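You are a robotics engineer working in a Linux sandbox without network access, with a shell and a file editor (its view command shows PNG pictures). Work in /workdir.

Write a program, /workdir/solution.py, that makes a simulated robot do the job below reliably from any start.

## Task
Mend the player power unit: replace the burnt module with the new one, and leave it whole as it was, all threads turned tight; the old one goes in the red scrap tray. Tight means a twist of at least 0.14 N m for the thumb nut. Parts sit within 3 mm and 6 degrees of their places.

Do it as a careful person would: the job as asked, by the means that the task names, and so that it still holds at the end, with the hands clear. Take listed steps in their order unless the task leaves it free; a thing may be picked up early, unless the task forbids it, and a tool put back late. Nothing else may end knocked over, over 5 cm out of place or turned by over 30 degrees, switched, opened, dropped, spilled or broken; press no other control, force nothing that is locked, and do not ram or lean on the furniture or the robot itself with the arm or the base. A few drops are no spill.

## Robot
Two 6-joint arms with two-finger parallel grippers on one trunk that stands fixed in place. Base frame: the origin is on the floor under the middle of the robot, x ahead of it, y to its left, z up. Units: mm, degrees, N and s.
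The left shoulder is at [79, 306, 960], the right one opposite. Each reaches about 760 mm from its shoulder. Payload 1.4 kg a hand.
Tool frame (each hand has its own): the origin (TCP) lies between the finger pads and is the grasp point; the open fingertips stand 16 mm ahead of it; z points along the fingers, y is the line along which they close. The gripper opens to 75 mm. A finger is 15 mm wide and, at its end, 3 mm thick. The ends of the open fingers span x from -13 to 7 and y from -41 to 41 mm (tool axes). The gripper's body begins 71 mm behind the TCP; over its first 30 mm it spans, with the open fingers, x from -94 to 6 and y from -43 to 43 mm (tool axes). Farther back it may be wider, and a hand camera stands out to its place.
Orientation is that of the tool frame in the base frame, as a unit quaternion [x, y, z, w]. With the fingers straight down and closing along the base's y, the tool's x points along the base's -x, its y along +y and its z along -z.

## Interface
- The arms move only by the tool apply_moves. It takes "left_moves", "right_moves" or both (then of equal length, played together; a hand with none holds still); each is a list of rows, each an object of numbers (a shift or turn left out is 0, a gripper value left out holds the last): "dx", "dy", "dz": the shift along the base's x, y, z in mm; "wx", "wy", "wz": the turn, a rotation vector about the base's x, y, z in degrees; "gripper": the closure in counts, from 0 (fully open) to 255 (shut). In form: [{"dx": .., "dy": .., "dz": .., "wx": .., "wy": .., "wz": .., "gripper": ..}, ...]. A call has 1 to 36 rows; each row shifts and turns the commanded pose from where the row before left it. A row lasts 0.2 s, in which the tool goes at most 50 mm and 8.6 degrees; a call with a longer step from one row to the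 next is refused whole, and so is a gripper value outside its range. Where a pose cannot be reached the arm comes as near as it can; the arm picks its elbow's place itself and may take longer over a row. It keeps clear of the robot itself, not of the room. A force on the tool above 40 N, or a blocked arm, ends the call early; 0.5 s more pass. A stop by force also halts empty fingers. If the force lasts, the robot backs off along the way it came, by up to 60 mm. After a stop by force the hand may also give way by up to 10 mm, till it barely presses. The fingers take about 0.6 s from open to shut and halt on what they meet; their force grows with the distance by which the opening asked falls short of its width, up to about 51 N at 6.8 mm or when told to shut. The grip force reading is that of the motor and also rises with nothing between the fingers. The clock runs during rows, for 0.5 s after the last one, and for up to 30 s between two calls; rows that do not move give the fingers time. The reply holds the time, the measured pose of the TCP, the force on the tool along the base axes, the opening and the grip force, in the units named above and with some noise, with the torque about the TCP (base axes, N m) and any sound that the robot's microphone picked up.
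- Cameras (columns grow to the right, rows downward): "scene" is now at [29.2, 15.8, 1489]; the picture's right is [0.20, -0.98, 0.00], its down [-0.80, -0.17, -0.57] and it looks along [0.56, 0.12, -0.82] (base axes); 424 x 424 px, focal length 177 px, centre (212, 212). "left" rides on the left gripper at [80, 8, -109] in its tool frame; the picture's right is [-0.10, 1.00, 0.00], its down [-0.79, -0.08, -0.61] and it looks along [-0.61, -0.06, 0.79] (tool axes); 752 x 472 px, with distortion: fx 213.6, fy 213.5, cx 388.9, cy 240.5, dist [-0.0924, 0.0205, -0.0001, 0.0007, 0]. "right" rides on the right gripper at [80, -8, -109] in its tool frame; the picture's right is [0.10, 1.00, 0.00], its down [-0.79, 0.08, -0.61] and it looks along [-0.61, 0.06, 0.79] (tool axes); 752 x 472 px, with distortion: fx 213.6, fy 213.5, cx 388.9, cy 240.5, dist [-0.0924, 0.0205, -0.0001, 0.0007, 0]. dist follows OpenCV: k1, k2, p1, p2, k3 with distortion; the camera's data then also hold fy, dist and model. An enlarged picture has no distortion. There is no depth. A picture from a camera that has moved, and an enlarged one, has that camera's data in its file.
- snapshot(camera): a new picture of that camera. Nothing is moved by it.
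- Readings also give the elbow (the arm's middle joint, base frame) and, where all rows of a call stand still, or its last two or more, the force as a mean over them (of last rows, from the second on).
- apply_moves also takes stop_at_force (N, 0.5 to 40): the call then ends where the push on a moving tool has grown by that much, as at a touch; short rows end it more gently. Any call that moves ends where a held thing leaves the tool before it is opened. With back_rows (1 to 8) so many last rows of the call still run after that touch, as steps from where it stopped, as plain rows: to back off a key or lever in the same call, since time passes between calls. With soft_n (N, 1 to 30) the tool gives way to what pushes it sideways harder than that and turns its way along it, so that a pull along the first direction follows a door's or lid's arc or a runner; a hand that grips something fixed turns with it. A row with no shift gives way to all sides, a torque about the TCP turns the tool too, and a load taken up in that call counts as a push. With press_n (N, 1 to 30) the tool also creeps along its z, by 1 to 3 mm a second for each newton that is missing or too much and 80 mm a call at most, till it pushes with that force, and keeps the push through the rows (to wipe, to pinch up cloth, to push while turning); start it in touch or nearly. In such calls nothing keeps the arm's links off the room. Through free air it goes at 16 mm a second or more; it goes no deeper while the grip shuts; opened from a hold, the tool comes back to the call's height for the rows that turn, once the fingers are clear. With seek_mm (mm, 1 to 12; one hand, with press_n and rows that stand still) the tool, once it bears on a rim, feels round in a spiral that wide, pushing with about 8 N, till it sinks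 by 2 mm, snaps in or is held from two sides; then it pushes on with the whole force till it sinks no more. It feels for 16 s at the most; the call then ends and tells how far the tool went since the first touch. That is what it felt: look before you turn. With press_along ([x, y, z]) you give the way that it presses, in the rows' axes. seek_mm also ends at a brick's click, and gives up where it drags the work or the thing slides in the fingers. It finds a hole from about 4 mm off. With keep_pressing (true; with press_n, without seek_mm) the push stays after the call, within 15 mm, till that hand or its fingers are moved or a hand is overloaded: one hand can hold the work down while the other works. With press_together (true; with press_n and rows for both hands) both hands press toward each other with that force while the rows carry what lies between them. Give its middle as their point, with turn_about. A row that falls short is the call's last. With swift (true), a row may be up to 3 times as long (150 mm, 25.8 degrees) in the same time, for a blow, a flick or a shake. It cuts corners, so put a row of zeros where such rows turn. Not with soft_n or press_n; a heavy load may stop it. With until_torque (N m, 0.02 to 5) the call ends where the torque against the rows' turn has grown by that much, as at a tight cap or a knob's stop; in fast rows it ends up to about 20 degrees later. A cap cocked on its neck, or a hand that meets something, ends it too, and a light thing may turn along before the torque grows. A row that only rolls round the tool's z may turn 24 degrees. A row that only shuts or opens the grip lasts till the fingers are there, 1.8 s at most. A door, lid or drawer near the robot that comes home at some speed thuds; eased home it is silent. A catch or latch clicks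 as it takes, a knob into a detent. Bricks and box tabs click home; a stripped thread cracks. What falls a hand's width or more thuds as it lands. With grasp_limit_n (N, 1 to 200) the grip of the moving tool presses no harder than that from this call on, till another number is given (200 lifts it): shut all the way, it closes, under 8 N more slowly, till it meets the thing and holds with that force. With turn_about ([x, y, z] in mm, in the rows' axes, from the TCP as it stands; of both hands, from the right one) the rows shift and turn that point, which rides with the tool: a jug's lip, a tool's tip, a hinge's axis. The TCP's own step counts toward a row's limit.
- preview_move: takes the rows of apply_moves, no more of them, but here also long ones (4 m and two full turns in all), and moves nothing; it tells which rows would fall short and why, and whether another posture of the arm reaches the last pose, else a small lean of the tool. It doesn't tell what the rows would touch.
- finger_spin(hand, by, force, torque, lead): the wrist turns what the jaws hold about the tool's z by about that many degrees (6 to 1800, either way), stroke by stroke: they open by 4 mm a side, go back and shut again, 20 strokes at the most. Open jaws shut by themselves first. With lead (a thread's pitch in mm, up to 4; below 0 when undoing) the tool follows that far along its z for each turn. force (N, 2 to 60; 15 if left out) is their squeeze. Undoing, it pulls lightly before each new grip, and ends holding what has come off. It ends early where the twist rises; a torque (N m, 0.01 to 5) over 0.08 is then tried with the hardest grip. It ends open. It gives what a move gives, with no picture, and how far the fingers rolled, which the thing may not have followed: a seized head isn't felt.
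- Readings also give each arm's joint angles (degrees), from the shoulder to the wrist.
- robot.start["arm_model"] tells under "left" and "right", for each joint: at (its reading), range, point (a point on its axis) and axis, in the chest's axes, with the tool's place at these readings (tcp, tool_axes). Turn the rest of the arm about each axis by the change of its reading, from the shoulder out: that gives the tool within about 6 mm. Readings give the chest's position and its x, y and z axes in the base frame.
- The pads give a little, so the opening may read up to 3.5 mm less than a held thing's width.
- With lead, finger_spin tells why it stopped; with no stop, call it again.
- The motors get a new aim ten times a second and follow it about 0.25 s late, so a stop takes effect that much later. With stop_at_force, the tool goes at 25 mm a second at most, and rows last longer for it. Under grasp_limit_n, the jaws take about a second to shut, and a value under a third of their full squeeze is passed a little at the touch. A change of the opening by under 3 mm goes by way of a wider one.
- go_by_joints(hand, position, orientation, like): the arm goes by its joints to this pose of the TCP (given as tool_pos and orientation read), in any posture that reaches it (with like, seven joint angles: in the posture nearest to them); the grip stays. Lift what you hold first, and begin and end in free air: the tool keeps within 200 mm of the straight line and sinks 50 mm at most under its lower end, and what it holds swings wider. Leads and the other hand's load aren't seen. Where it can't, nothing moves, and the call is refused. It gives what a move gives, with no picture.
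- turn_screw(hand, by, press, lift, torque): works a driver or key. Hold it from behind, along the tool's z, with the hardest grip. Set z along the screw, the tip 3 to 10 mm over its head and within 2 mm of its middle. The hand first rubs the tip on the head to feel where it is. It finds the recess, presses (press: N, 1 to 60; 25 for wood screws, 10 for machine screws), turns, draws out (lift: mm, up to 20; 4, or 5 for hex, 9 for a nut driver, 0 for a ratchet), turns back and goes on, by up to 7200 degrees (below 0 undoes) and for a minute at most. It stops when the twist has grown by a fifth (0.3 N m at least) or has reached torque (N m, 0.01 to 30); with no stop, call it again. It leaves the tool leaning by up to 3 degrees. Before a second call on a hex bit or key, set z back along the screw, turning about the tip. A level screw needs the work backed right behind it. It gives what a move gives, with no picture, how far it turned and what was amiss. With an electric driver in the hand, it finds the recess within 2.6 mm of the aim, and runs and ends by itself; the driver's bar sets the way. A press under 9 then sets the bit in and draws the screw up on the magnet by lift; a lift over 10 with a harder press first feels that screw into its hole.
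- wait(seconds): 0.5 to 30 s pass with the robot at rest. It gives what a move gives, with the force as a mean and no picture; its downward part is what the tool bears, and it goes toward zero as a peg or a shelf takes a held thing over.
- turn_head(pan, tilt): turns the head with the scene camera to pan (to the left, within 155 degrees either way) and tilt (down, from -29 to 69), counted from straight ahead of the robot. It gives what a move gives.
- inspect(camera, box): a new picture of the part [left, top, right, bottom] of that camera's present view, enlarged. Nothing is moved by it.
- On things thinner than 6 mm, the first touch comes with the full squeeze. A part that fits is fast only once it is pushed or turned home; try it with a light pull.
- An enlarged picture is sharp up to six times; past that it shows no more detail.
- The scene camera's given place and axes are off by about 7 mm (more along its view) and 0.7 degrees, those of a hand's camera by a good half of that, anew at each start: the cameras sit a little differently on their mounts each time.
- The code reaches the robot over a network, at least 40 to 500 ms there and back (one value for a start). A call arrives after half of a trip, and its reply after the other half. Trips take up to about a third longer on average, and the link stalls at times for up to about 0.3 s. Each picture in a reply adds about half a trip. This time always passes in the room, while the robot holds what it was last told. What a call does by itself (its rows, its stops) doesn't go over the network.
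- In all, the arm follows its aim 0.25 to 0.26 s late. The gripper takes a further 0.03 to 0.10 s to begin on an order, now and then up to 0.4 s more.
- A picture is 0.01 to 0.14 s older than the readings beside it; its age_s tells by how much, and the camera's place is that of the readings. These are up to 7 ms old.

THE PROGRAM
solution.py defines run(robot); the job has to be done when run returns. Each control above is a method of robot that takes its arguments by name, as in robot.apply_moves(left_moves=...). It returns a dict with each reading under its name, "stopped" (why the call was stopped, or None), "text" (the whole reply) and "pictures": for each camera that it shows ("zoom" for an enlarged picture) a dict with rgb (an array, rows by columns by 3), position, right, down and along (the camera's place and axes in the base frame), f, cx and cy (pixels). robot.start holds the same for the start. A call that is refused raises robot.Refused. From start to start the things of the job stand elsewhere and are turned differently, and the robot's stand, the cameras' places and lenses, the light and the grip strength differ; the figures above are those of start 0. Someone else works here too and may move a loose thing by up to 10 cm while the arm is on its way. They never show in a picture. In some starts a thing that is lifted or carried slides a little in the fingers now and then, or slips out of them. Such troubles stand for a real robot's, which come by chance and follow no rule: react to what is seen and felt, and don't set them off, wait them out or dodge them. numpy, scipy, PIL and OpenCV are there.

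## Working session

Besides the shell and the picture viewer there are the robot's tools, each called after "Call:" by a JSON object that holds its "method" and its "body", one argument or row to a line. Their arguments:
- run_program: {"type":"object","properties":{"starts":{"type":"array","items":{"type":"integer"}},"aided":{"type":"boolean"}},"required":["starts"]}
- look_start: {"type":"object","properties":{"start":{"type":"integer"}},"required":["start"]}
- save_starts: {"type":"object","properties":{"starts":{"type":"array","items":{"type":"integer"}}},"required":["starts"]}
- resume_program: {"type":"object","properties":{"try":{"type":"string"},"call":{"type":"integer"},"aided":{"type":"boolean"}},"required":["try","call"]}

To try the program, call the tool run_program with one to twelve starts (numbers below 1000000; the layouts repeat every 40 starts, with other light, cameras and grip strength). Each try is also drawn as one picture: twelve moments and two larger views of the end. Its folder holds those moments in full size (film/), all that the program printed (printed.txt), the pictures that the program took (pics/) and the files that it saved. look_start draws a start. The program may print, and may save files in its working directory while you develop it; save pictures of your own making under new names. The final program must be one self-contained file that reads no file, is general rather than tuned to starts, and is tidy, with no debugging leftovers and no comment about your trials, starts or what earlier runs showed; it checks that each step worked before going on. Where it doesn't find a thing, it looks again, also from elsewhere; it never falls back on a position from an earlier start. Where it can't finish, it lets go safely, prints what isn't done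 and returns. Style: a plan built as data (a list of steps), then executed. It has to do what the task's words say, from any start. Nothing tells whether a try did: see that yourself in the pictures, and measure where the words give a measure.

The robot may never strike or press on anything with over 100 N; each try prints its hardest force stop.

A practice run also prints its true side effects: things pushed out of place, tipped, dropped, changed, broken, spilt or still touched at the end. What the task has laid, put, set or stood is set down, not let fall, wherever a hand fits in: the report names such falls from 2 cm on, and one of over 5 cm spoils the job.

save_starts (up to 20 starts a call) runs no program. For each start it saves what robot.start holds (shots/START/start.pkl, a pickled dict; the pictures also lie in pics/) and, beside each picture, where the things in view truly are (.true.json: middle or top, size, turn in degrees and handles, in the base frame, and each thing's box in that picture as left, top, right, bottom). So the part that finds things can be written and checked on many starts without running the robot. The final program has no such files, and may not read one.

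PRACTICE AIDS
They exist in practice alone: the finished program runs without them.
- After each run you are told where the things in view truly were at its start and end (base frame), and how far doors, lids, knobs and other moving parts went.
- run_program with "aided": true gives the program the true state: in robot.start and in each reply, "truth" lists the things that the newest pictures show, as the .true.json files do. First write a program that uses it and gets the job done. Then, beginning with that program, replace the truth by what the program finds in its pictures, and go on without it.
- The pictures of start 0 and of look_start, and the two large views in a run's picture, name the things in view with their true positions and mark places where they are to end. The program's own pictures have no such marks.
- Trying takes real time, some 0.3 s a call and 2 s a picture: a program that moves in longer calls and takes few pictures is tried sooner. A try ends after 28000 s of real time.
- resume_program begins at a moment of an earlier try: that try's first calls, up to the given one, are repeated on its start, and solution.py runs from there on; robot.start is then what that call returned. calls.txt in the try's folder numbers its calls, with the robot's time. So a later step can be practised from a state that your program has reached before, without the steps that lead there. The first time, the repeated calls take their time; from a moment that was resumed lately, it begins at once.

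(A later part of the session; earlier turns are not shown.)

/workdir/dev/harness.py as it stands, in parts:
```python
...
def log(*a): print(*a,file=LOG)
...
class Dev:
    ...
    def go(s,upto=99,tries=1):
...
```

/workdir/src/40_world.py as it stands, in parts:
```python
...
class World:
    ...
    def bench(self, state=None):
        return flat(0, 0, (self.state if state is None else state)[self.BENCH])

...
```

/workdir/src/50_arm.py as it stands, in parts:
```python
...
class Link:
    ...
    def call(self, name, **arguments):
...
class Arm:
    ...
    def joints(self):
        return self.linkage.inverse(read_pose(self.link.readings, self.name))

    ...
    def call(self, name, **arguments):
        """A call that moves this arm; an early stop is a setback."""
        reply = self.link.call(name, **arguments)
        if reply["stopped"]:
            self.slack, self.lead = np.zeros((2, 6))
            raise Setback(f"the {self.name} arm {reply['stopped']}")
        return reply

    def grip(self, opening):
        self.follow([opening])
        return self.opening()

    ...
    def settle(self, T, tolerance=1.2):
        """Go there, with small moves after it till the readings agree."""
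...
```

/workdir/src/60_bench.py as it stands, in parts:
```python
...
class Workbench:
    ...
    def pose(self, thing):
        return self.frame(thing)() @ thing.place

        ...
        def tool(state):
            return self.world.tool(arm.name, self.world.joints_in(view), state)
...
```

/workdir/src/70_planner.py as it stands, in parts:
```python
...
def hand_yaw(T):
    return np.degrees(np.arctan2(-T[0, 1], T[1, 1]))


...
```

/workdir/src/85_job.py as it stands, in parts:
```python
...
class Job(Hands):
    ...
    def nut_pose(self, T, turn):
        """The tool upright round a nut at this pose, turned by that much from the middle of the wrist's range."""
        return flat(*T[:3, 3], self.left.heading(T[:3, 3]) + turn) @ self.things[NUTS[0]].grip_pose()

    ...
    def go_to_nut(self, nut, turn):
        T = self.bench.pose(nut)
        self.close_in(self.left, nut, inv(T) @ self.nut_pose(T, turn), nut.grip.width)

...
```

```bash
cd /workdir; cat > solution.py <<'E'
import sys; sys.path.insert(0,'/workdir/dev')
from harness import *
def run(robot):
    d=Dev(robot); j=d.job; L=j.left; d.go(upto=2)
    def tr():
        r=robot.snapshot(camera='scene'); log([(t['name'][:9],t['centre'],t.get('yaw')) for t in r['truth'] if 'nut' in t['name'] or 'case' in t['name']])
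    def probe(step,n):
        y0=hand_yaw(L.tool()); c=0; q0=L.joints(); p0=L.tool()[:3,3]
        for i in range(n):
            r=robot.apply_moves(left_moves=[{'wz':step},{},{},{}]); c+=step; j.link.readings=r
            y=hand_yaw(L.tool())-y0; log('cmd %.1f got %.2f lag %.2f'%(c,y,c-y),'dq',(L.joints()-q0).round(2),'dp',(L.tool()[:3,3]-p0).round(1),r['left_ft_torque'],r['left_contact_force'],[l for l in r['text'].split('\n') if 'heard' in l])
        log('--')
    try:
        t=j.things['left nut']; j.go_to_nut(t,0)
        if j.home[1,3]>200:
            probe(0.4,6); probe(-0.4,8); probe(0.4,8)
            L.settle(j.nut_pose(j.bench.pose(t),0),1); tr(); L.grip(0)
            probe(-0.5,14); tr(); probe(0.5,22); tr()
        else:
            tr()
            for tq in (0.1,0.14,0.2,0.3):
                L.settle(j.nut_pose(j.bench.pose(t),0),1)
                r=j.link.call('finger_spin',hand='left',by=30,lead=0.8,torque=tq,force=20); log(tq,r['text'].split('\n')[-5:]); tr()
    except Exception: log(traceback.format_exc())
E
for s in 0 2 3 7; do grep -A1 "l tighten<screw_on U.*rose" runs/032_start$s/log.txt | grep -v "^--" | cut -c1-150; done
```

```text
867.6 #420 l tighten<screw_on U [77.6 -6.1 58.3] F [0.0, 0.2, 0.3] op 33.0  the twist at the wrist rose to the torque asked for ['fingers rolled: 150.
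867.6 #421 v135_cover l sc 0.99 n 391 d [-0.  -5.8 -0.1] [-0.1 -0.  -1.8] 0.3s
1130.4 #546 l tighten<screw_on U [79.8  0.8 68.6] F [-0.3, -0.5, 0.2] op 34.3  the twist at the wrist rose to the torque asked for ['fingers rolled: 4
1130.4 #547 v182_cover l sc 1.00 n 545 d [2.6 0.6 0.4] [-0.1 -0.1  1.3] 0.5s
1287.1 #604 l tighten<screw_on U [-77.5   1.   67.5] F [-0.5, 0.4, 0.2] op 33.4  the twist at the wrist rose to the torque asked for ['fingers rolled:
1287.1 #605 v200_cover l sc 0.99 n 470 d [ 0.5 -0.9  0.2] [-0.2  0.1 -0.2] 0.8s
928.4 #455 l tighten<screw_on U [76.9 -2.3 58.6] F [1.4, -0.4, -1.1] op 75.3  the twist at the wrist rose to the torque asked for ['fingers rolled: 64
928.4 #456 v152_cover l sc 0.97 n 385 d [ 1.5 -3.6  0.5] [-0.2  0.1 -0.9] 0.3s
1198.8 #582 l tighten<screw_on U [-79.1   0.6  57.3] F [0.2, -0.9, -0.9] op 33.5  the twist at the wrist rose to the torque asked for ['fingers rolled
1198.8 #583 v198_cover l sc 0.98 n 349 d [-2.6 -1.8 -0.4] [-0.2  0.1  0.3] 0.5s
1132.5 #610 l tighten<screw_on U [77.2 -2.5 59.8] F [-1.4, -0.4, -0.8] op 32.7  the twist at the wrist rose to the torque asked for ['fingers rolled: 
1132.5 #611 v195_cover l sc 0.28 n 471 d [ 2.3 -0.9 -0.4] [-0.   0.   0.5] 0.6s
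1354.5 #662 l tighten<screw_on U [-76.4   1.6  57.7] F [-0.4, -0.4, 0.7] op 52.1  the twist at the wrist rose to the torque asked for ['fingers rolled
1354.5 #663 v214_cover l sc 0.95 n 468 d [-0.8  3.4  0.2] [ 0.2  0.2 -2.3] 0.7s
```

Call:
{"method": "run_program", "body": {
  "starts": [0,3],
  "aided": true
}}

```text
start 0: the program ran to its end; ended at 164 s after 94 calls; force stops 0; side effects: pu nut0 is still touched; picture: runs/034_start0/film.png
truly, at the start (base frame, mm): power unit case middle [528.0, 250.0, 780.0], turned -125.0 degrees; vented cover middle [528.0, 250.0, 793.0], turned -125.0 degrees; new module middle [508.0, -144.0, 757.0], turned 54.0 degrees; thumb nut middle [572.0, 314.0, 809.0], turned -125.0 degrees; thumb nut middle [484.0, 185.0, 809.0], turned -125.0 degrees; red scrap tray top [507.0, 42.0, 754.0], turned 117.0 degrees; scrap tray middle [507.0, 42.0, 760.0], turned 117.0 degrees; parts pad middle [615.0, -105.0, 754.0], turned -90.0 degrees
truly, at the end (base frame, mm): power unit case middle [465.0, 243.0, 780.0], turned -93.0 degrees; heat sink middle [460.0, 263.0, 781.0], turned -93.0 degrees; vented cover middle [465.0, 243.0, 793.0], turned -93.0 degrees; new module middle [508.0, -144.0, 757.0], turned 54.0 degrees; heat sink clamp middle [460.0, 263.0, 789.0], turned -93.0 degrees; thumb nut middle [469.0, 321.0, 809.0], turned -91.0 degrees; thumb nut middle [461.0, 165.0, 809.0], turned -93.0 degrees; red scrap tray top [507.0, 42.0, 754.0], turned 117.0 degrees; scrap tray middle [507.0, 42.0, 760.0], turned 117.0 degrees; power unit leaflet middle [539.0, -425.0, 883.0], turned -90.0 degrees; tweezers leg middle [864.0, 359.0, 755.0], turned to -0.0 degrees (shut 0.0, open 4.0);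 desoldering pump middle [820.0, 528.0, 759.0], turned -34.0 degrees; player front panel middle [822.0, 122.0, 789.0], turned -5.0 degrees; steel rule middle [861.0, 228.0, 751.0], turned -172.0 degrees; large cross screwdriver middle [774.0, 76.0, 795.0], turned -178.0 degrees; red test probe middle [896.0, 304.0, 755.0], turned -155.0 degrees
truly, parts that move: tweezers leg turns from 0 (shut) to 4 (open) degrees: -0 at the start, -0 to -0 on the way, -0 at the end; meter dial turns from 0 (shut) to 180 (open) degrees: 90 at the start, 90 to 90 on the way, 90 at the end
reached step 2  53.1 #23

start 3: the program ran to its end; ended at 112 s after 42 calls; force stops 0; side effects: none; picture: runs/034_start3/film.png
truly, at the start (base frame, mm): power unit case middle [471.0, 64.0, 780.0], turned -81.0 degrees; heat sink middle [462.0, 83.0, 781.0], turned -81.0 degrees; vented cover middle [471.0, 64.0, 793.0], turned -81.0 degrees; new module middle [590.0, 48.0, 757.0], turned -103.0 degrees; thumb nut middle [459.0, 141.0, 809.0], turned -81.0 degrees; thumb nut middle [483.0, -13.0, 809.0], turned -81.0 degrees; red scrap tray top [490.0, -125.0, 754.0], turned -90.0 degrees; scrap tray middle [490.0, -125.0, 760.0], turned -90.0 degrees; power unit leaflet middle [520.0, -417.0, 883.0], turned -89.0 degrees; parts pad middle [615.0, -105.0, 754.0], turned -90.0 degrees
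truly, at the end (base frame, mm): power unit case middle [455.0, 214.0, 780.0], turned -95.0 degrees; heat sink middle [451.0, 235.0, 781.0], turned -95.0 degrees; vented cover middle [456.0, 214.0, 793.0], turned -95.0 degrees; new module middle [590.0, 48.0, 757.0], turned -103.0 degrees; heat sink clamp middle [451.0, 235.0, 789.0], turned -95.0 degrees; thumb nut middle [462.0, 292.0, 809.0], turned -120.0 degrees; thumb nut middle [449.0, 136.0, 809.0], turned -95.0 degrees; red scrap tray top [490.0, -125.0, 754.0], turned -90.0 degrees; power unit leaflet middle [520.0, -417.0, 883.0], turned -89.0 degrees; player front panel middle [822.0, 122.0, 789.0], turned -5.0 degrees; tweezers leg middle [864.0, 359.0, 755.0], turned to -0.0 degrees (shut 0.0, open 4.0); steel tweezers middle [853.0, 358.0, 751.0], turned -173.0 degrees; scrap tray middle [490.0, -125.0, 760.0], turned -90.0 degrees; desoldering pump middle [820.0, 528.0, 759.0], turned -34.0 degrees; large cross screwdriver middle [774.0, 76.0, 795.0], turned -178.0 degrees; parts pad middle [615.0, -105.0, 754.0], turned -90.0 degrees
truly, parts that move: tweezers leg turns from 0 (shut) to 4 (open) degrees: -0 at the start, -0 to -0 on the way, -0 at the end
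reached step 2  50.3 #23
```

```bash
cd /workdir; ls; wc -l src/*.py; cat build.sh stub.sh; cat runs/034_start0/log.txt | tail -80
```

```text
build.sh
dev
mont.py
pics
runs
shots
solution.py
src
start0
stub.sh
tab.py
v.png
  157 src/10_geometry.py
  231 src/20_vision.py
  173 src/30_things.py
   99 src/35_search.py
   90 src/40_world.py
  179 src/50_arm.py
  184 src/60_bench.py
  248 src/70_planner.py
  215 src/80_hands.py
  315 src/85_job.py
   46 src/90_run.py
 1937 total
#!/bin/sh
# final program from the sources
cd /workdir; cat src/[0-9]*.py > solution.py; python3 -c "import ast;ast.parse(open('solution.py').read())" && wc solution.py
#!/bin/sh
# dev stub; $1 = state pkl to resume from
cd /workdir; R=None; [ -n "$1" ] && R="'/workdir/$1'"
cat > solution.py <<F
import sys; sys.path.insert(0,'/workdir/dev')
from harness import *
def run(robot): Dev(robot,$R).go(upto=${2:-99},tries=2)
F
 51.6 #21 l grip<slide_unit U [ 0.1 -0.8 61.5] F [0.1, 0.1, -0.2] op 57.7 lead 1.2  
 53.1 #22 l shift<slide_unit U [-0.2 -1.7 92.3] F [-0.2, 0.4, 0.4] op 57.7   
 53.1 #23 v010_cover l sc 0.99 n 525 d [-0.9 -0.2 -0.7] [0.  0.1 0.1] 1.0s
===== end 2  53.1 #23
 58.3 #24 l travel<close_in U [-79.5   0.6  94.2] F [0.3, 1.1, 0.1] op 36.0   
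 58.3 #25 v011_cover l sc 1.00 n 541 d [-1.2 -1.2  0.6] [-0.1  0.   0.2] 1.6s
 61.8 #26 l settle<close_in U [-77.5   0.8  73.8] F [0.2, 0.7, 0.7] op 36.0   
 61.8 #27 v012_cover l sc 1.00 n 540 d [ 0.5  0.2 -0.2] [-0.   0.1 -0. ] 0.1s
 63.7 #28 l settle<close_in U [-77.9   0.3  60.8] F [-0.2, 0.2, 0.4] op 36.0   
cmd 0.4 got 0.00 lag 0.40 dq [ 0.05 -0.08  0.11 -0.04 -0.    0.05] dp [-0.3  0.4  0.1] [0.03, 0.0, -0.02] [0.5, -0.3, 0.2] []
cmd 0.8 got 0.23 lag 0.57 dq [ 0.2   0.04  0.1  -0.01  0.45 -0.02] dp [-0.6  0.1 -0.6] [0.01, -0.04, -0.03] [0.1, -0.8, 0.0] []
cmd 1.2 got 0.80 lag 0.40 dq [ 0.18 -0.16  0.98 -0.7   0.35 -0.62] dp [-2.1 -0.2 -2.8] [-0.02, -0.02, -0.03] [-0.2, -0.7, 1.0] []
cmd 1.6 got 1.03 lag 0.57 dq [ 0.19 -0.05  0.78 -0.49  0.35 -0.84] dp [-2.1 -0.3 -2.7] [0.01, -0.01, -0.01] [-0.4, -1.1, 0.2] []
cmd 2.0 got 1.49 lag 0.51 dq [ 0.27 -0.13  0.8  -0.55  0.35 -1.22] dp [-1.8 -0.  -2.3] [-0.04, 0.02, 0.03] [0.9, 0.1, -0.5] []
cmd 2.4 got 1.72 lag 0.68 dq [ 0.25 -0.14  0.88 -0.61  0.35 -1.47] dp [-1.9 -0.4 -2.5] [-0.01, 0.04, 0.0] [-0.1, -0.6, 0.3] []
--
cmd -0.4 got -0.11 lag -0.29 dq [-0.01  0.   -0.    0.   -0.    0.1 ] dp [-0. -0. -0.] [0.0, -0.01, -0.02] [0.3, 0.5, -0.7] []
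cmd -0.8 got -0.11 lag -0.69 dq [-0.09  0.02 -0.02 -0.    0.    0.03] dp [ 0.1 -0.6 -0.1] [0.0, 0.01, 0.03] [-0.2, 0.4, 0.4] []
cmd -1.2 got -0.46 lag -0.74 dq [-0.07  0.15 -0.23  0.19 -0.01  0.39] dp [ 0.1 -0.2 -0.1] [0.01, 0.01, 0.01] [0.5, -0.4, 0.3] []
cmd -1.6 got -0.80 lag -0.80 dq [-0.15 -0.01  0.16 -0.04 -0.01  0.65] dp [-0.7 -0.6 -0.5] [-0.01, 0.04, 0.03] [-0.6, 0.4, -0.2] []
cmd -2.0 got -1.15 lag -0.85 dq [-0.15 -0.01  0.15 -0.03 -0.01  1.  ] dp [-0.7 -0.3 -0.5] [0.01, 0.05, 0.03] [0.6, -0.1, 1.5] []
cmd -2.4 got -1.61 lag -0.79 dq [-0.13 -0.05  0.22 -0.05  0.1   1.48] dp [-0.9 -0.1 -0.4] [0.02, 0.01, 0.01] [0.7, 0.2, 0.9] []
cmd -2.8 got -1.95 lag -0.85 dq [-0.16 -0.05  0.23 -0.06  0.09  1.79] dp [-0.9 -0.1 -0.5] [0.02, -0.01, 0.02] [0.1, -1.2, -0.1] []
cmd -3.2 got -2.41 lag -0.79 dq [-0.21 -0.02  0.19 -0.04  0.09  2.2 ] dp [-0.8 -0.1 -0.5] [0.04, -0.01, 0.03] [-0.5, 1.1, 0.9] []
--
cmd 0.4 got 0.00 lag 0.40 dq [ 0.06  0.01 -0.   -0.01 -0.    0.06] dp [ 0.   0.5 -0.1] [0.01, 0.01, 0.0] [0.7, -0.1, 0.3] []
cmd 0.8 got 0.46 lag 0.34 dq [ 0.12  0.14 -0.2   0.18 -0.   -0.34] dp [ 0.   0.6 -0.1] [0.02, 0.0, -0.01] [0.4, -0.2, 0.1] []
cmd 1.2 got 0.69 lag 0.51 dq [ 0.16  0.09 -0.21  0.12  0.   -0.53] dp [0.4 0.7 0.2] [0.03, -0.01, -0.03] [-0.9, 0.1, 0.1] []
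cmd 1.6 got 0.92 lag 0.68 dq [ 0.16  0.1  -0.26  0.15  0.01 -0.75] dp [0.5 0.6 0.3] [0.01, 0.0, -0.01] [-0.1, -1.3, 0.3] []
cmd 2.0 got 1.37 lag 0.63 dq [ 0.14  0.03 -0.27  0.12 -0.1  -1.23] dp [0.9 0.4 0.8] [0.02, 0.05, -0.04] [0.0, -0.6, -0.1] []
cmd 2.4 got 1.72 lag 0.68 dq [ 0.17  0.13 -0.44  0.2  -0.1  -1.55] dp [1.3 0.4 0.8] [-0.02, -0.01, 0.01] [0.7, 1.0, -0.1] []
cmd 2.8 got 2.18 lag 0.62 dq [ 0.16  0.06 -0.19  0.12 -0.09 -2.02] dp [ 0.4 -0.1  0.3] [0.01, 0.01, -0.05] [-0.2, 0.6, -0.3] []
cmd 3.2 got 2.52 lag 0.68 dq [ 0.2   0.01 -0.04  0.02 -0.09 -2.32] dp [ 0.1 -0.1  0.1] [0.03, 0.0, 0.0] [0.4, -0.2, 1.1] []
--
100.4 #29 l settle U [-78.3   0.5  62.6] F [-0.2, -0.2, -0.4] op 36.0   
101.4 #30 l settle U [-77.5   1.5  62. ] F [1.6, 0.1, 0.6] op 36.0   
102.4 #31 l settle U [-79.9  -0.5  62.4] F [-1.3, -0.5, 0.1] op 36.0   
103.4 #32 l settle U [-77.7  -0.1  61.9] F [0.7, -0.2, 0.7] op 36.0   
[('power uni', [465.0, 243.0, 780.0], -93.0), ('thumb nut', [469.0, 320.0, 809.0], -93.0), ('thumb nut', [461.0, 165.0, 809.0], -93.0)]
105.1 #33 l grip U [-76.9   0.1  61.7] F [-0.6, 0.1, -0.3] op 20.8   
cmd -0.5 got -0.11 lag -0.39 dq [ 0.    0.   -0.    0.   -0.    0.12] dp [ 0.   0.1 -0. ] [0.0, -0.03, 0.02] [0.4, 0.3, 1.0] []
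cmd -1.0 got -0.34 lag -0.66 dq [-0.01  0.   -0.    0.   -0.    0.33] dp [ 0.   0.2 -0. ] [0.09, 0.0, 0.03] [-0.4, 0.5, 1.0] []
cmd -1.5 got -0.57 lag -0.93 dq [-0.04 -0.    0.   -0.   -0.    0.53] dp [-0.   0.1 -0. ] [0.03, 0.03, 0.05] [0.2, -0.4, 0.9] []
cmd -2.0 got -1.26 lag -0.74 dq [-0.08 -0.    0.    0.    0.1   1.18] dp [-0. -0. -0.] [0.05, 0.02, 0.06] [-0.4, -0.3, 0.7] []
cmd -2.5 got -1.49 lag -1.01 dq [-0.11 -0.    0.01  0.    0.1   1.38] dp [-0. -0. -0.] [0.06, 0.02, 0.04] [0.1, 0.4, 0.5] []
cmd -3.0 got -2.18 lag -0.82 dq [-0.15 -0.13  0.21 -0.19  0.1   2.03] dp [-0.   0.2  0. ] [0.13, 0.03, 0.09] [0.8, -0.6, 1.3] []
cmd -3.5 got -2.75 lag -0.75 dq [-0.19 -0.13  0.22 -0.2   0.1   2.56] dp [-0.   0.3 -0. ] [0.12, 0.01, 0.06] [0.0, 0.4, 0.3] []
cmd -4.0 got -2.75 lag -1.25 dq [-0.19 -0.13  0.22 -0.2   0.1   2.56] dp [-0.   0.3 -0. ] [0.07, 0.01, 0.03] [-0.2, 1.1, 0.2] []
cmd -4.5 got -3.32 lag -1.18 dq [-0.29  0.01 -0.01  0.01  0.09  3.03] dp [ 0.1 -0.  -0. ] [0.02, -0.01, 0.06] [0.2, 0.5, 1.5] []
cmd -5.0 got -4.13 lag -0.87 dq [-0.37 -0.01  0.01 -0.    0.08  3.75] dp [ 0.1 -0.  -0. ] [0.03, 0.01, 0.04] [0.7, 0.1, 0.8] []
cmd -5.5 got -4.70 lag -0.80 dq [-0.43 -0.05  0.06 -0.01  0.08  4.27] dp [-0.  -0.   0.1] [0.04, 0.01, 0.06] [0.1, 2.2, 0.9] []
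cmd -6.0 got -5.16 lag -0.84 dq [-0.47 -0.02  0.04 -0.02  0.07  4.68] dp [ 0.1 -0.  -0. ] [0.01, 0.03, 0.08] [0.7, 0.0, 1.1] []
cmd -6.5 got -5.27 lag -1.23 dq [-0.49 -0.02  0.04 -0.02  0.07  4.79] dp [ 0.1 -0.  -0. ] [0.03, 0.05, 0.08] [1.4, -0.2, 1.8] []
cmd -7.0 got -5.73 lag -1.27 dq [-0.53 -0.15  0.26 -0.21  0.08  5.2 ] dp [ 0.1 -0.  -0. ] [0.06, 0.0, 0.09] [1.1, 0.6, 1.1] []
--
[('power uni', [465.0, 243.0, 780.0], -93.0), ('thumb nut', [469.0, 321.0, 809.0], -99.0), ('thumb nut', [461.0, 165.0, 809.0], -93.0)]
cmd 0.5 got -0.11 lag 0.61 dq [-0.01 -0.    0.   -0.   -0.    0.1 ] dp [-0. -0. -0.] [0.03, 0.06, 0.08] [1.2, 0.2, 1.3] []
cmd 1.0 got 0.00 lag 1.00 dq [ 0.04  0.   -0.    0.   -0.    0.04] dp [0.  0.3 0. ] [0.02, -0.03, 0.01] [0.0, 0.6, 0.5] []
cmd 1.5 got 0.00 lag 1.50 dq [ 0.02  0.09 -0.17  0.19 -0.01  0.02] dp [-0.1  0.2  0.1] [0.0, 0.02, 0.05] [-0.1, -0.3, -0.1] []
cmd 2.0 got 0.12 lag 1.88 dq [ 0.06 -0.02  0.03 -0.02  0.   -0.06] dp [-0.1  0.4 -0. ] [0.03, -0.02, -0.01] [0.4, 0.7, 1.3] []
cmd 2.5 got 0.35 lag 2.15 dq [ 0.06  0.   -0.   -0.01 -0.11 -0.29] dp [ 0.   0.5 -0. ] [0.0, -0.01, -0.03] [1.7, 0.0, 0.4] []
cmd 3.0 got 0.92 lag 2.08 dq [ 0.14 -0.02 -0.    0.02 -0.11 -0.78] dp [-0.1  0.7  0.2] [-0.01, -0.05, -0.07] [-0.2, 0.5, 0.1] []
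cmd 3.5 got 1.27 lag 2.23 dq [ 0.12 -0.01 -0.05  0.05 -0.22 -1.15] dp [0.  0.6 0.3] [-0.08, -0.03, -0.05] [-0.2, 0.9, 0.2] []
cmd 4.0 got 1.61 lag 2.39 dq [ 0.09 -0.04 -0.    0.02 -0.33 -1.52] dp [-0.1  0.4  0.3] [-0.1, -0.04, -0.04] [-1.4, 1.9, 0.7] []
cmd 4.5 got 2.41 lag 2.09 dq [ 0.19 -0.02 -0.03  0.04 -0.33 -2.22] dp [-0.1  0.6  0.3] [-0.09, 0.02, -0.05] [-1.0, 1.2, 0.1] []
cmd 5.0 got 2.87 lag 2.13 dq [ 0.24 -0.02 -0.04  0.04 -0.32 -2.63] dp [-0.1  0.6  0.3] [-0.11, -0.02, -0.02] [-0.3, 1.2, 0.5] []
cmd 5.5 got 3.56 lag 1.94 dq [ 0.23 -0.01 -0.04  0.04 -0.43 -3.33] dp [-0.1  0.3  0.3] [-0.12, -0.02, -0.06] [-0.4, 1.8, 0.7] []
cmd 6.0 got 3.90 lag 2.10 dq [ 0.36 -0.   -0.07  0.06 -0.31 -3.54] dp [-0.1  0.8  0.3] [-0.03, -0.02, 0.0] [-0.3, 0.3, 0.5] []
cmd 6.5 got 4.02 lag 2.48 dq [ 0.36 -0.   -0.07  0.06 -0.31 -3.65] dp [-0.1  0.7  0.3] [-0.04, -0.02, -0.03] [-0.5, 0.0, 0.0] []
cmd 7.0 got 4.70 lag 2.30 dq [ 0.42  0.   -0.08  0.06 -0.31 -4.28] dp [-0.1  0.6  0.3] [-0.02, 0.0, -0.04] [-0.1, 0.8, 0.6] []
cmd 7.5 got 5.50 lag 2.00 dq [ 0.62  0.02 -0.1   0.08 -0.19 -4.89] dp [-0.   1.2  0.3] [-0.04, 0.0, -0.03] [1.0, -0.3, 0.0] []
cmd 8.0 got 5.62 lag 2.38 dq [ 0.51  0.01 -0.09  0.07 -0.3  -5.11] dp [-0.1  0.6  0.3] [-0.12, 0.01, -0.04] [0.2, 0.8, -0.2] []
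cmd 8.5 got 6.31 lag 2.19 dq [ 0.65  0.02 -0.1   0.08 -0.3  -5.65] dp [-0.   1.2  0.3] [0.18, 0.0, -0.04] [0.2, -0.2, 0.6] []
cmd 9.0 got 7.11 lag 1.89 dq [ 0.67  0.02 -0.09  0.06 -0.29 -6.44] dp [-0.   0.7  0.2] [0.01, 0.0, 0.0] [1.3, 0.9, 0.3] []
cmd 9.5 got 7.11 lag 2.39 dq [ 0.67  0.02 -0.09  0.06 -0.29 -6.44] dp [-0.   0.7  0.2] [0.09, -0.04, -0.01] [0.3, 0.0, 0.9] []
cmd 10.0 got 7.80 lag 2.20 dq [ 0.78  0.09 -0.21  0.24 -0.29 -7.02] dp [-0.2  1.   0.3] [-0.12, -0.08, 0.02] [-1.0, 0.1, 0.1] []
cmd 10.5 got 8.49 lag 2.01 dq [ 0.86  0.02 -0.09  0.07 -0.28 -7.63] dp [-0.   1.1  0.2] [-0.04, -0.02, -0.02] [1.4, 0.3, 1.5] []
cmd 11.0 got 8.83 lag 2.17 dq [ 0.91 -0.03 -0.    0.03 -0.28 -7.92] dp [-0.2  1.3  0.2] [0.0, 0.01, -0.03] [1.1, -0.6, -0.1] []
--
[('power uni', [465.0, 243.0, 780.0], -93.0), ('thumb nut', [469.0, 321.0, 809.0], -91.0), ('thumb nut', [461.0, 165.0, 809.0], -93.0)]
```

```bash
cd /workdir; cat runs/034_start3/log.txt | tail -40; cat solution.py
```

```text
 22.0 #10 v006_find_pad s (array([ 610., -110.,  757.]), 'yaw 90 tilt 0') 2.7s
 22.0 #10 v007_find_newmodule s (array([584.,  43., 760.]), 'yaw -105 tilt 0') 1.4s
===== 1 ('draw_near',)  22.0 #10
 34.0 #11 l travel<close_in U [ 0.8  1.4 94.6] F [1.4, -1.5, 1.0] op 57.8   
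 34.0 #12 v008_cover l sc 0.98 n 536 d [ 0.7  0.9 -0.7] [-0.  -0.1  0.1] 0.5s
 36.2 #13 l settle<close_in U [-1.4 -0.5 72. ] F [0.4, 0.4, 0.4] op 57.8   
 36.2 #14 v009_cover l sc 0.98 n 472 d [ 0.6 -0.3 -0.3] [-0. -0. -0.] 0.2s
 38.3 #15 l settle<close_in U [ 1.1 -0.3 62. ] F [0.2, 0.6, -0.2] op 57.8   
 39.4 #16 l grip<shut_on U [ 1.3 -0.  62. ] F [-0.6, 0.6, 1.8] op 43.4   
 40.8 #17 l push<slide_unit U [ 1.2  0.6 62.5] F [1.3, -0.3, -1.2] op 43.4 lead 8.6  
 43.5 #18 l slide_unit<draw_near U [-70.2   4.5  64.7] F [0.8, -4.1, -1.0] op 43.4 lead 7.5  
 46.4 #19 l slide_unit<draw_near U [-156.4    9.8   63.1] F [-0.9, -3.0, -1.3] op 43.4 lead 6.6  
 47.7 #20 l push<slide_unit U [-155.     9.3   62.7] F [-0.7, -1.8, 0.7] op 43.4   
 48.9 #21 l grip<slide_unit U [-0.9  0.6 62.7] F [-0.2, 0.3, 0.5] op 58.5 lead 0.4  
 50.3 #22 l shift<slide_unit U [-1.5 -0.4 91.5] F [0.6, 0.0, -1.0] op 58.5   
 50.3 #23 v010_cover l sc 0.99 n 523 d [ 1.2 -1.3 -1.5] [-0.2  0.2 -0.3] 0.6s
===== end 2  50.3 #23
 55.3 #24 l travel<close_in U [-78.5  -1.1  94.2] F [-0.4, 1.1, 0.0] op 35.6   
 55.3 #25 v011_cover l sc 0.99 n 549 d [ 0.8 -2.2 -0.3] [-0.3  0.3 -0.3] 0.8s
 57.9 #26 l settle<close_in U [-77.5   1.1  73.8] F [0.5, -0.1, 0.9] op 35.6   
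 57.9 #27 v012_cover l sc 1.00 n 536 d [ 0.2  0.4 -0.1] [ 0.   0.2 -0. ] 0.1s
 59.9 #28 l settle<close_in U [-78.5   0.9  60.3] F [0.1, 0.4, 0.3] op 35.6   
[('power uni', [456.0, 215.0, 780.0], -95.0), ('thumb nut', [463.0, 293.0, 809.0], -95.0), ('thumb nut', [449.0, 137.0, 809.0], -95.0)]
 61.4 #29 l settle U [-78.2   0.5  60.6] F [0.5, 0.4, 0.0] op 35.6   
 74.1 #30 l  U [-78.7  -1.4  59. ] F [-0.5, -0.5, -0.4] op 33.9  the twist at the wrist rose to the torque asked for ['fingers rolled: 0.0', 'strokes: 2', 'stopped: the twist at the wrist rose to the torque asked for']
0.1 ['chest axes: [[1.0, 0.0, 0.0], [0.0, 1.0, 0.0], [0.0, 0.0, 1.0]]', 'head pan, tilt: [12.1, 54.9]', 'fingers rolled: 0.0', 'strokes: 2', 'stopped: the twist at the wrist rose to the torque asked for']
[('power uni', [456.0, 215.0, 780.0], -95.0), ('thumb nut', [462.0, 293.0, 809.0], -108.0), ('thumb nut', [449.0, 138.0, 809.0], -95.0)]
 76.0 #31 l settle U [-77.2  -0.2  60. ] F [-1.6, 0.4, 0.9] op 33.9   
 88.3 #32 l  U [-77.5  -0.5  59.7] F [0.0, -0.3, 0.5] op 32.4  the twist at the wrist rose to the torque asked for ['fingers rolled: 0.0', 'strokes: 2', 'stopped: the twist at the wrist rose to the torque asked for']
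0.14 ['chest axes: [[1.0, 0.0, 0.0], [0.0, 1.0, 0.0], [0.0, 0.0, 1.0]]', 'head pan, tilt: [12.1, 54.9]', 'fingers rolled: 0.0', 'strokes: 2', 'stopped: the twist at the wrist rose to the torque asked for']
[('power uni', [456.0, 215.0, 780.0], -95.0), ('thumb nut', [462.0, 292.0, 809.0], -114.0), ('thumb nut', [449.0, 137.0, 809.0], -95.0)]
 89.8 #33 l settle U [-77.7  -0.6  60.3] F [-0.3, 0.5, 0.0] op 32.4   
102.8 #34 l  U [-77.3   0.4  60.2] F [0.4, -0.7, 0.0] op 32.4  the twist at the wrist rose to the torque asked for ['fingers rolled: 10.0', 'strokes: 2', 'stopped: the twist at the wrist rose to the torque asked for']
0.2 ['chest axes: [[1.0, 0.0, 0.0], [0.0, 1.0, 0.0], [0.0, 0.0, 1.0]]', 'head pan, tilt: [12.1, 54.9]', 'fingers rolled: 10.0', 'strokes: 2', 'stopped: the twist at the wrist rose to the torque asked for']
[('power uni', [455.0, 214.0, 780.0], -95.0), ('thumb nut', [462.0, 292.0, 809.0], -119.0), ('thumb nut', [449.0, 137.0, 809.0], -95.0)]
104.5 #35 l settle U [-76.3  -1.6  60.7] F [-1.3, -0.3, -0.6] op 32.4   
105.5 #36 l settle U [-78.   -0.2  59.6] F [0.5, -1.1, -1.0] op 32.4   
111.5 #37 l  U [-77.7   0.6  59. ] F [0.8, -0.8, -0.6] op 33.1   ['fingers rolled: 30.0', 'strokes: 1']
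0.3 ['chest position: [-0.1, -0.1, 960.1]', 'chest axes: [[1.0, 0.0, 0.0], [0.0, 1.0, 0.0], [0.0, 0.0, 1.0]]', 'head pan, tilt: [12.1, 54.9]', 'fingers rolled: 30.0', 'strokes: 1']
[('power uni', [455.0, 214.0, 780.0], -95.0), ('thumb nut', [462.0, 292.0, 809.0], -120.0), ('thumb nut', [449.0, 136.0, 809.0], -95.0)]
import sys; sys.path.insert(0,'/workdir/dev')
from harness import *
def run(robot):
    d=Dev(robot); j=d.job; L=j.left; d.go(upto=2)
    def tr():
        r=robot.snapshot(camera='scene'); log([(t['name'][:9],t['centre'],t.get('yaw')) for t in r['truth'] if 'nut' in t['name'] or 'case' in t['name']])
    def probe(step,n):
        y0=hand_yaw(L.tool()); c=0; q0=L.joints(); p0=L.tool()[:3,3]
        for i in range(n):
            r=robot.apply_moves(left_moves=[{'wz':step},{},{},{}]); c+=step; j.link.readings=r
            y=hand_yaw(L.tool())-y0; log('cmd %.1f got %.2f lag %.2f'%(c,y,c-y),'dq',(L.joints()-q0).round(2),'dp',(L.tool()[:3,3]-p0).round(1),r['left_ft_torque'],r['left_contact_force'],[l for l in r['text'].split('\n') if 'heard' in l])
        log('--')
    try:
        t=j.things['left nut']; j.go_to_nut(t,0)
        if j.home[1,3]>200:
            probe(0.4,6); probe(-0.4,8); probe(0.4,8)
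            L.settle(j.nut_pose(j.bench.pose(t),0),1); tr(); L.grip(0)
            probe(-0.5,14); tr(); probe(0.5,22); tr()
        else:
            tr()
            for tq in (0.1,0.14,0.2,0.3):
                L.settle(j.nut_pose(j.bench.pose(t),0),1)
                r=j.link.call('finger_spin',hand='left',by=30,lead=0.8,torque=tq,force=20); log(tq,r['text'].split('\n')[-5:]); tr()
    except Exception: log(traceback.format_exc())
```

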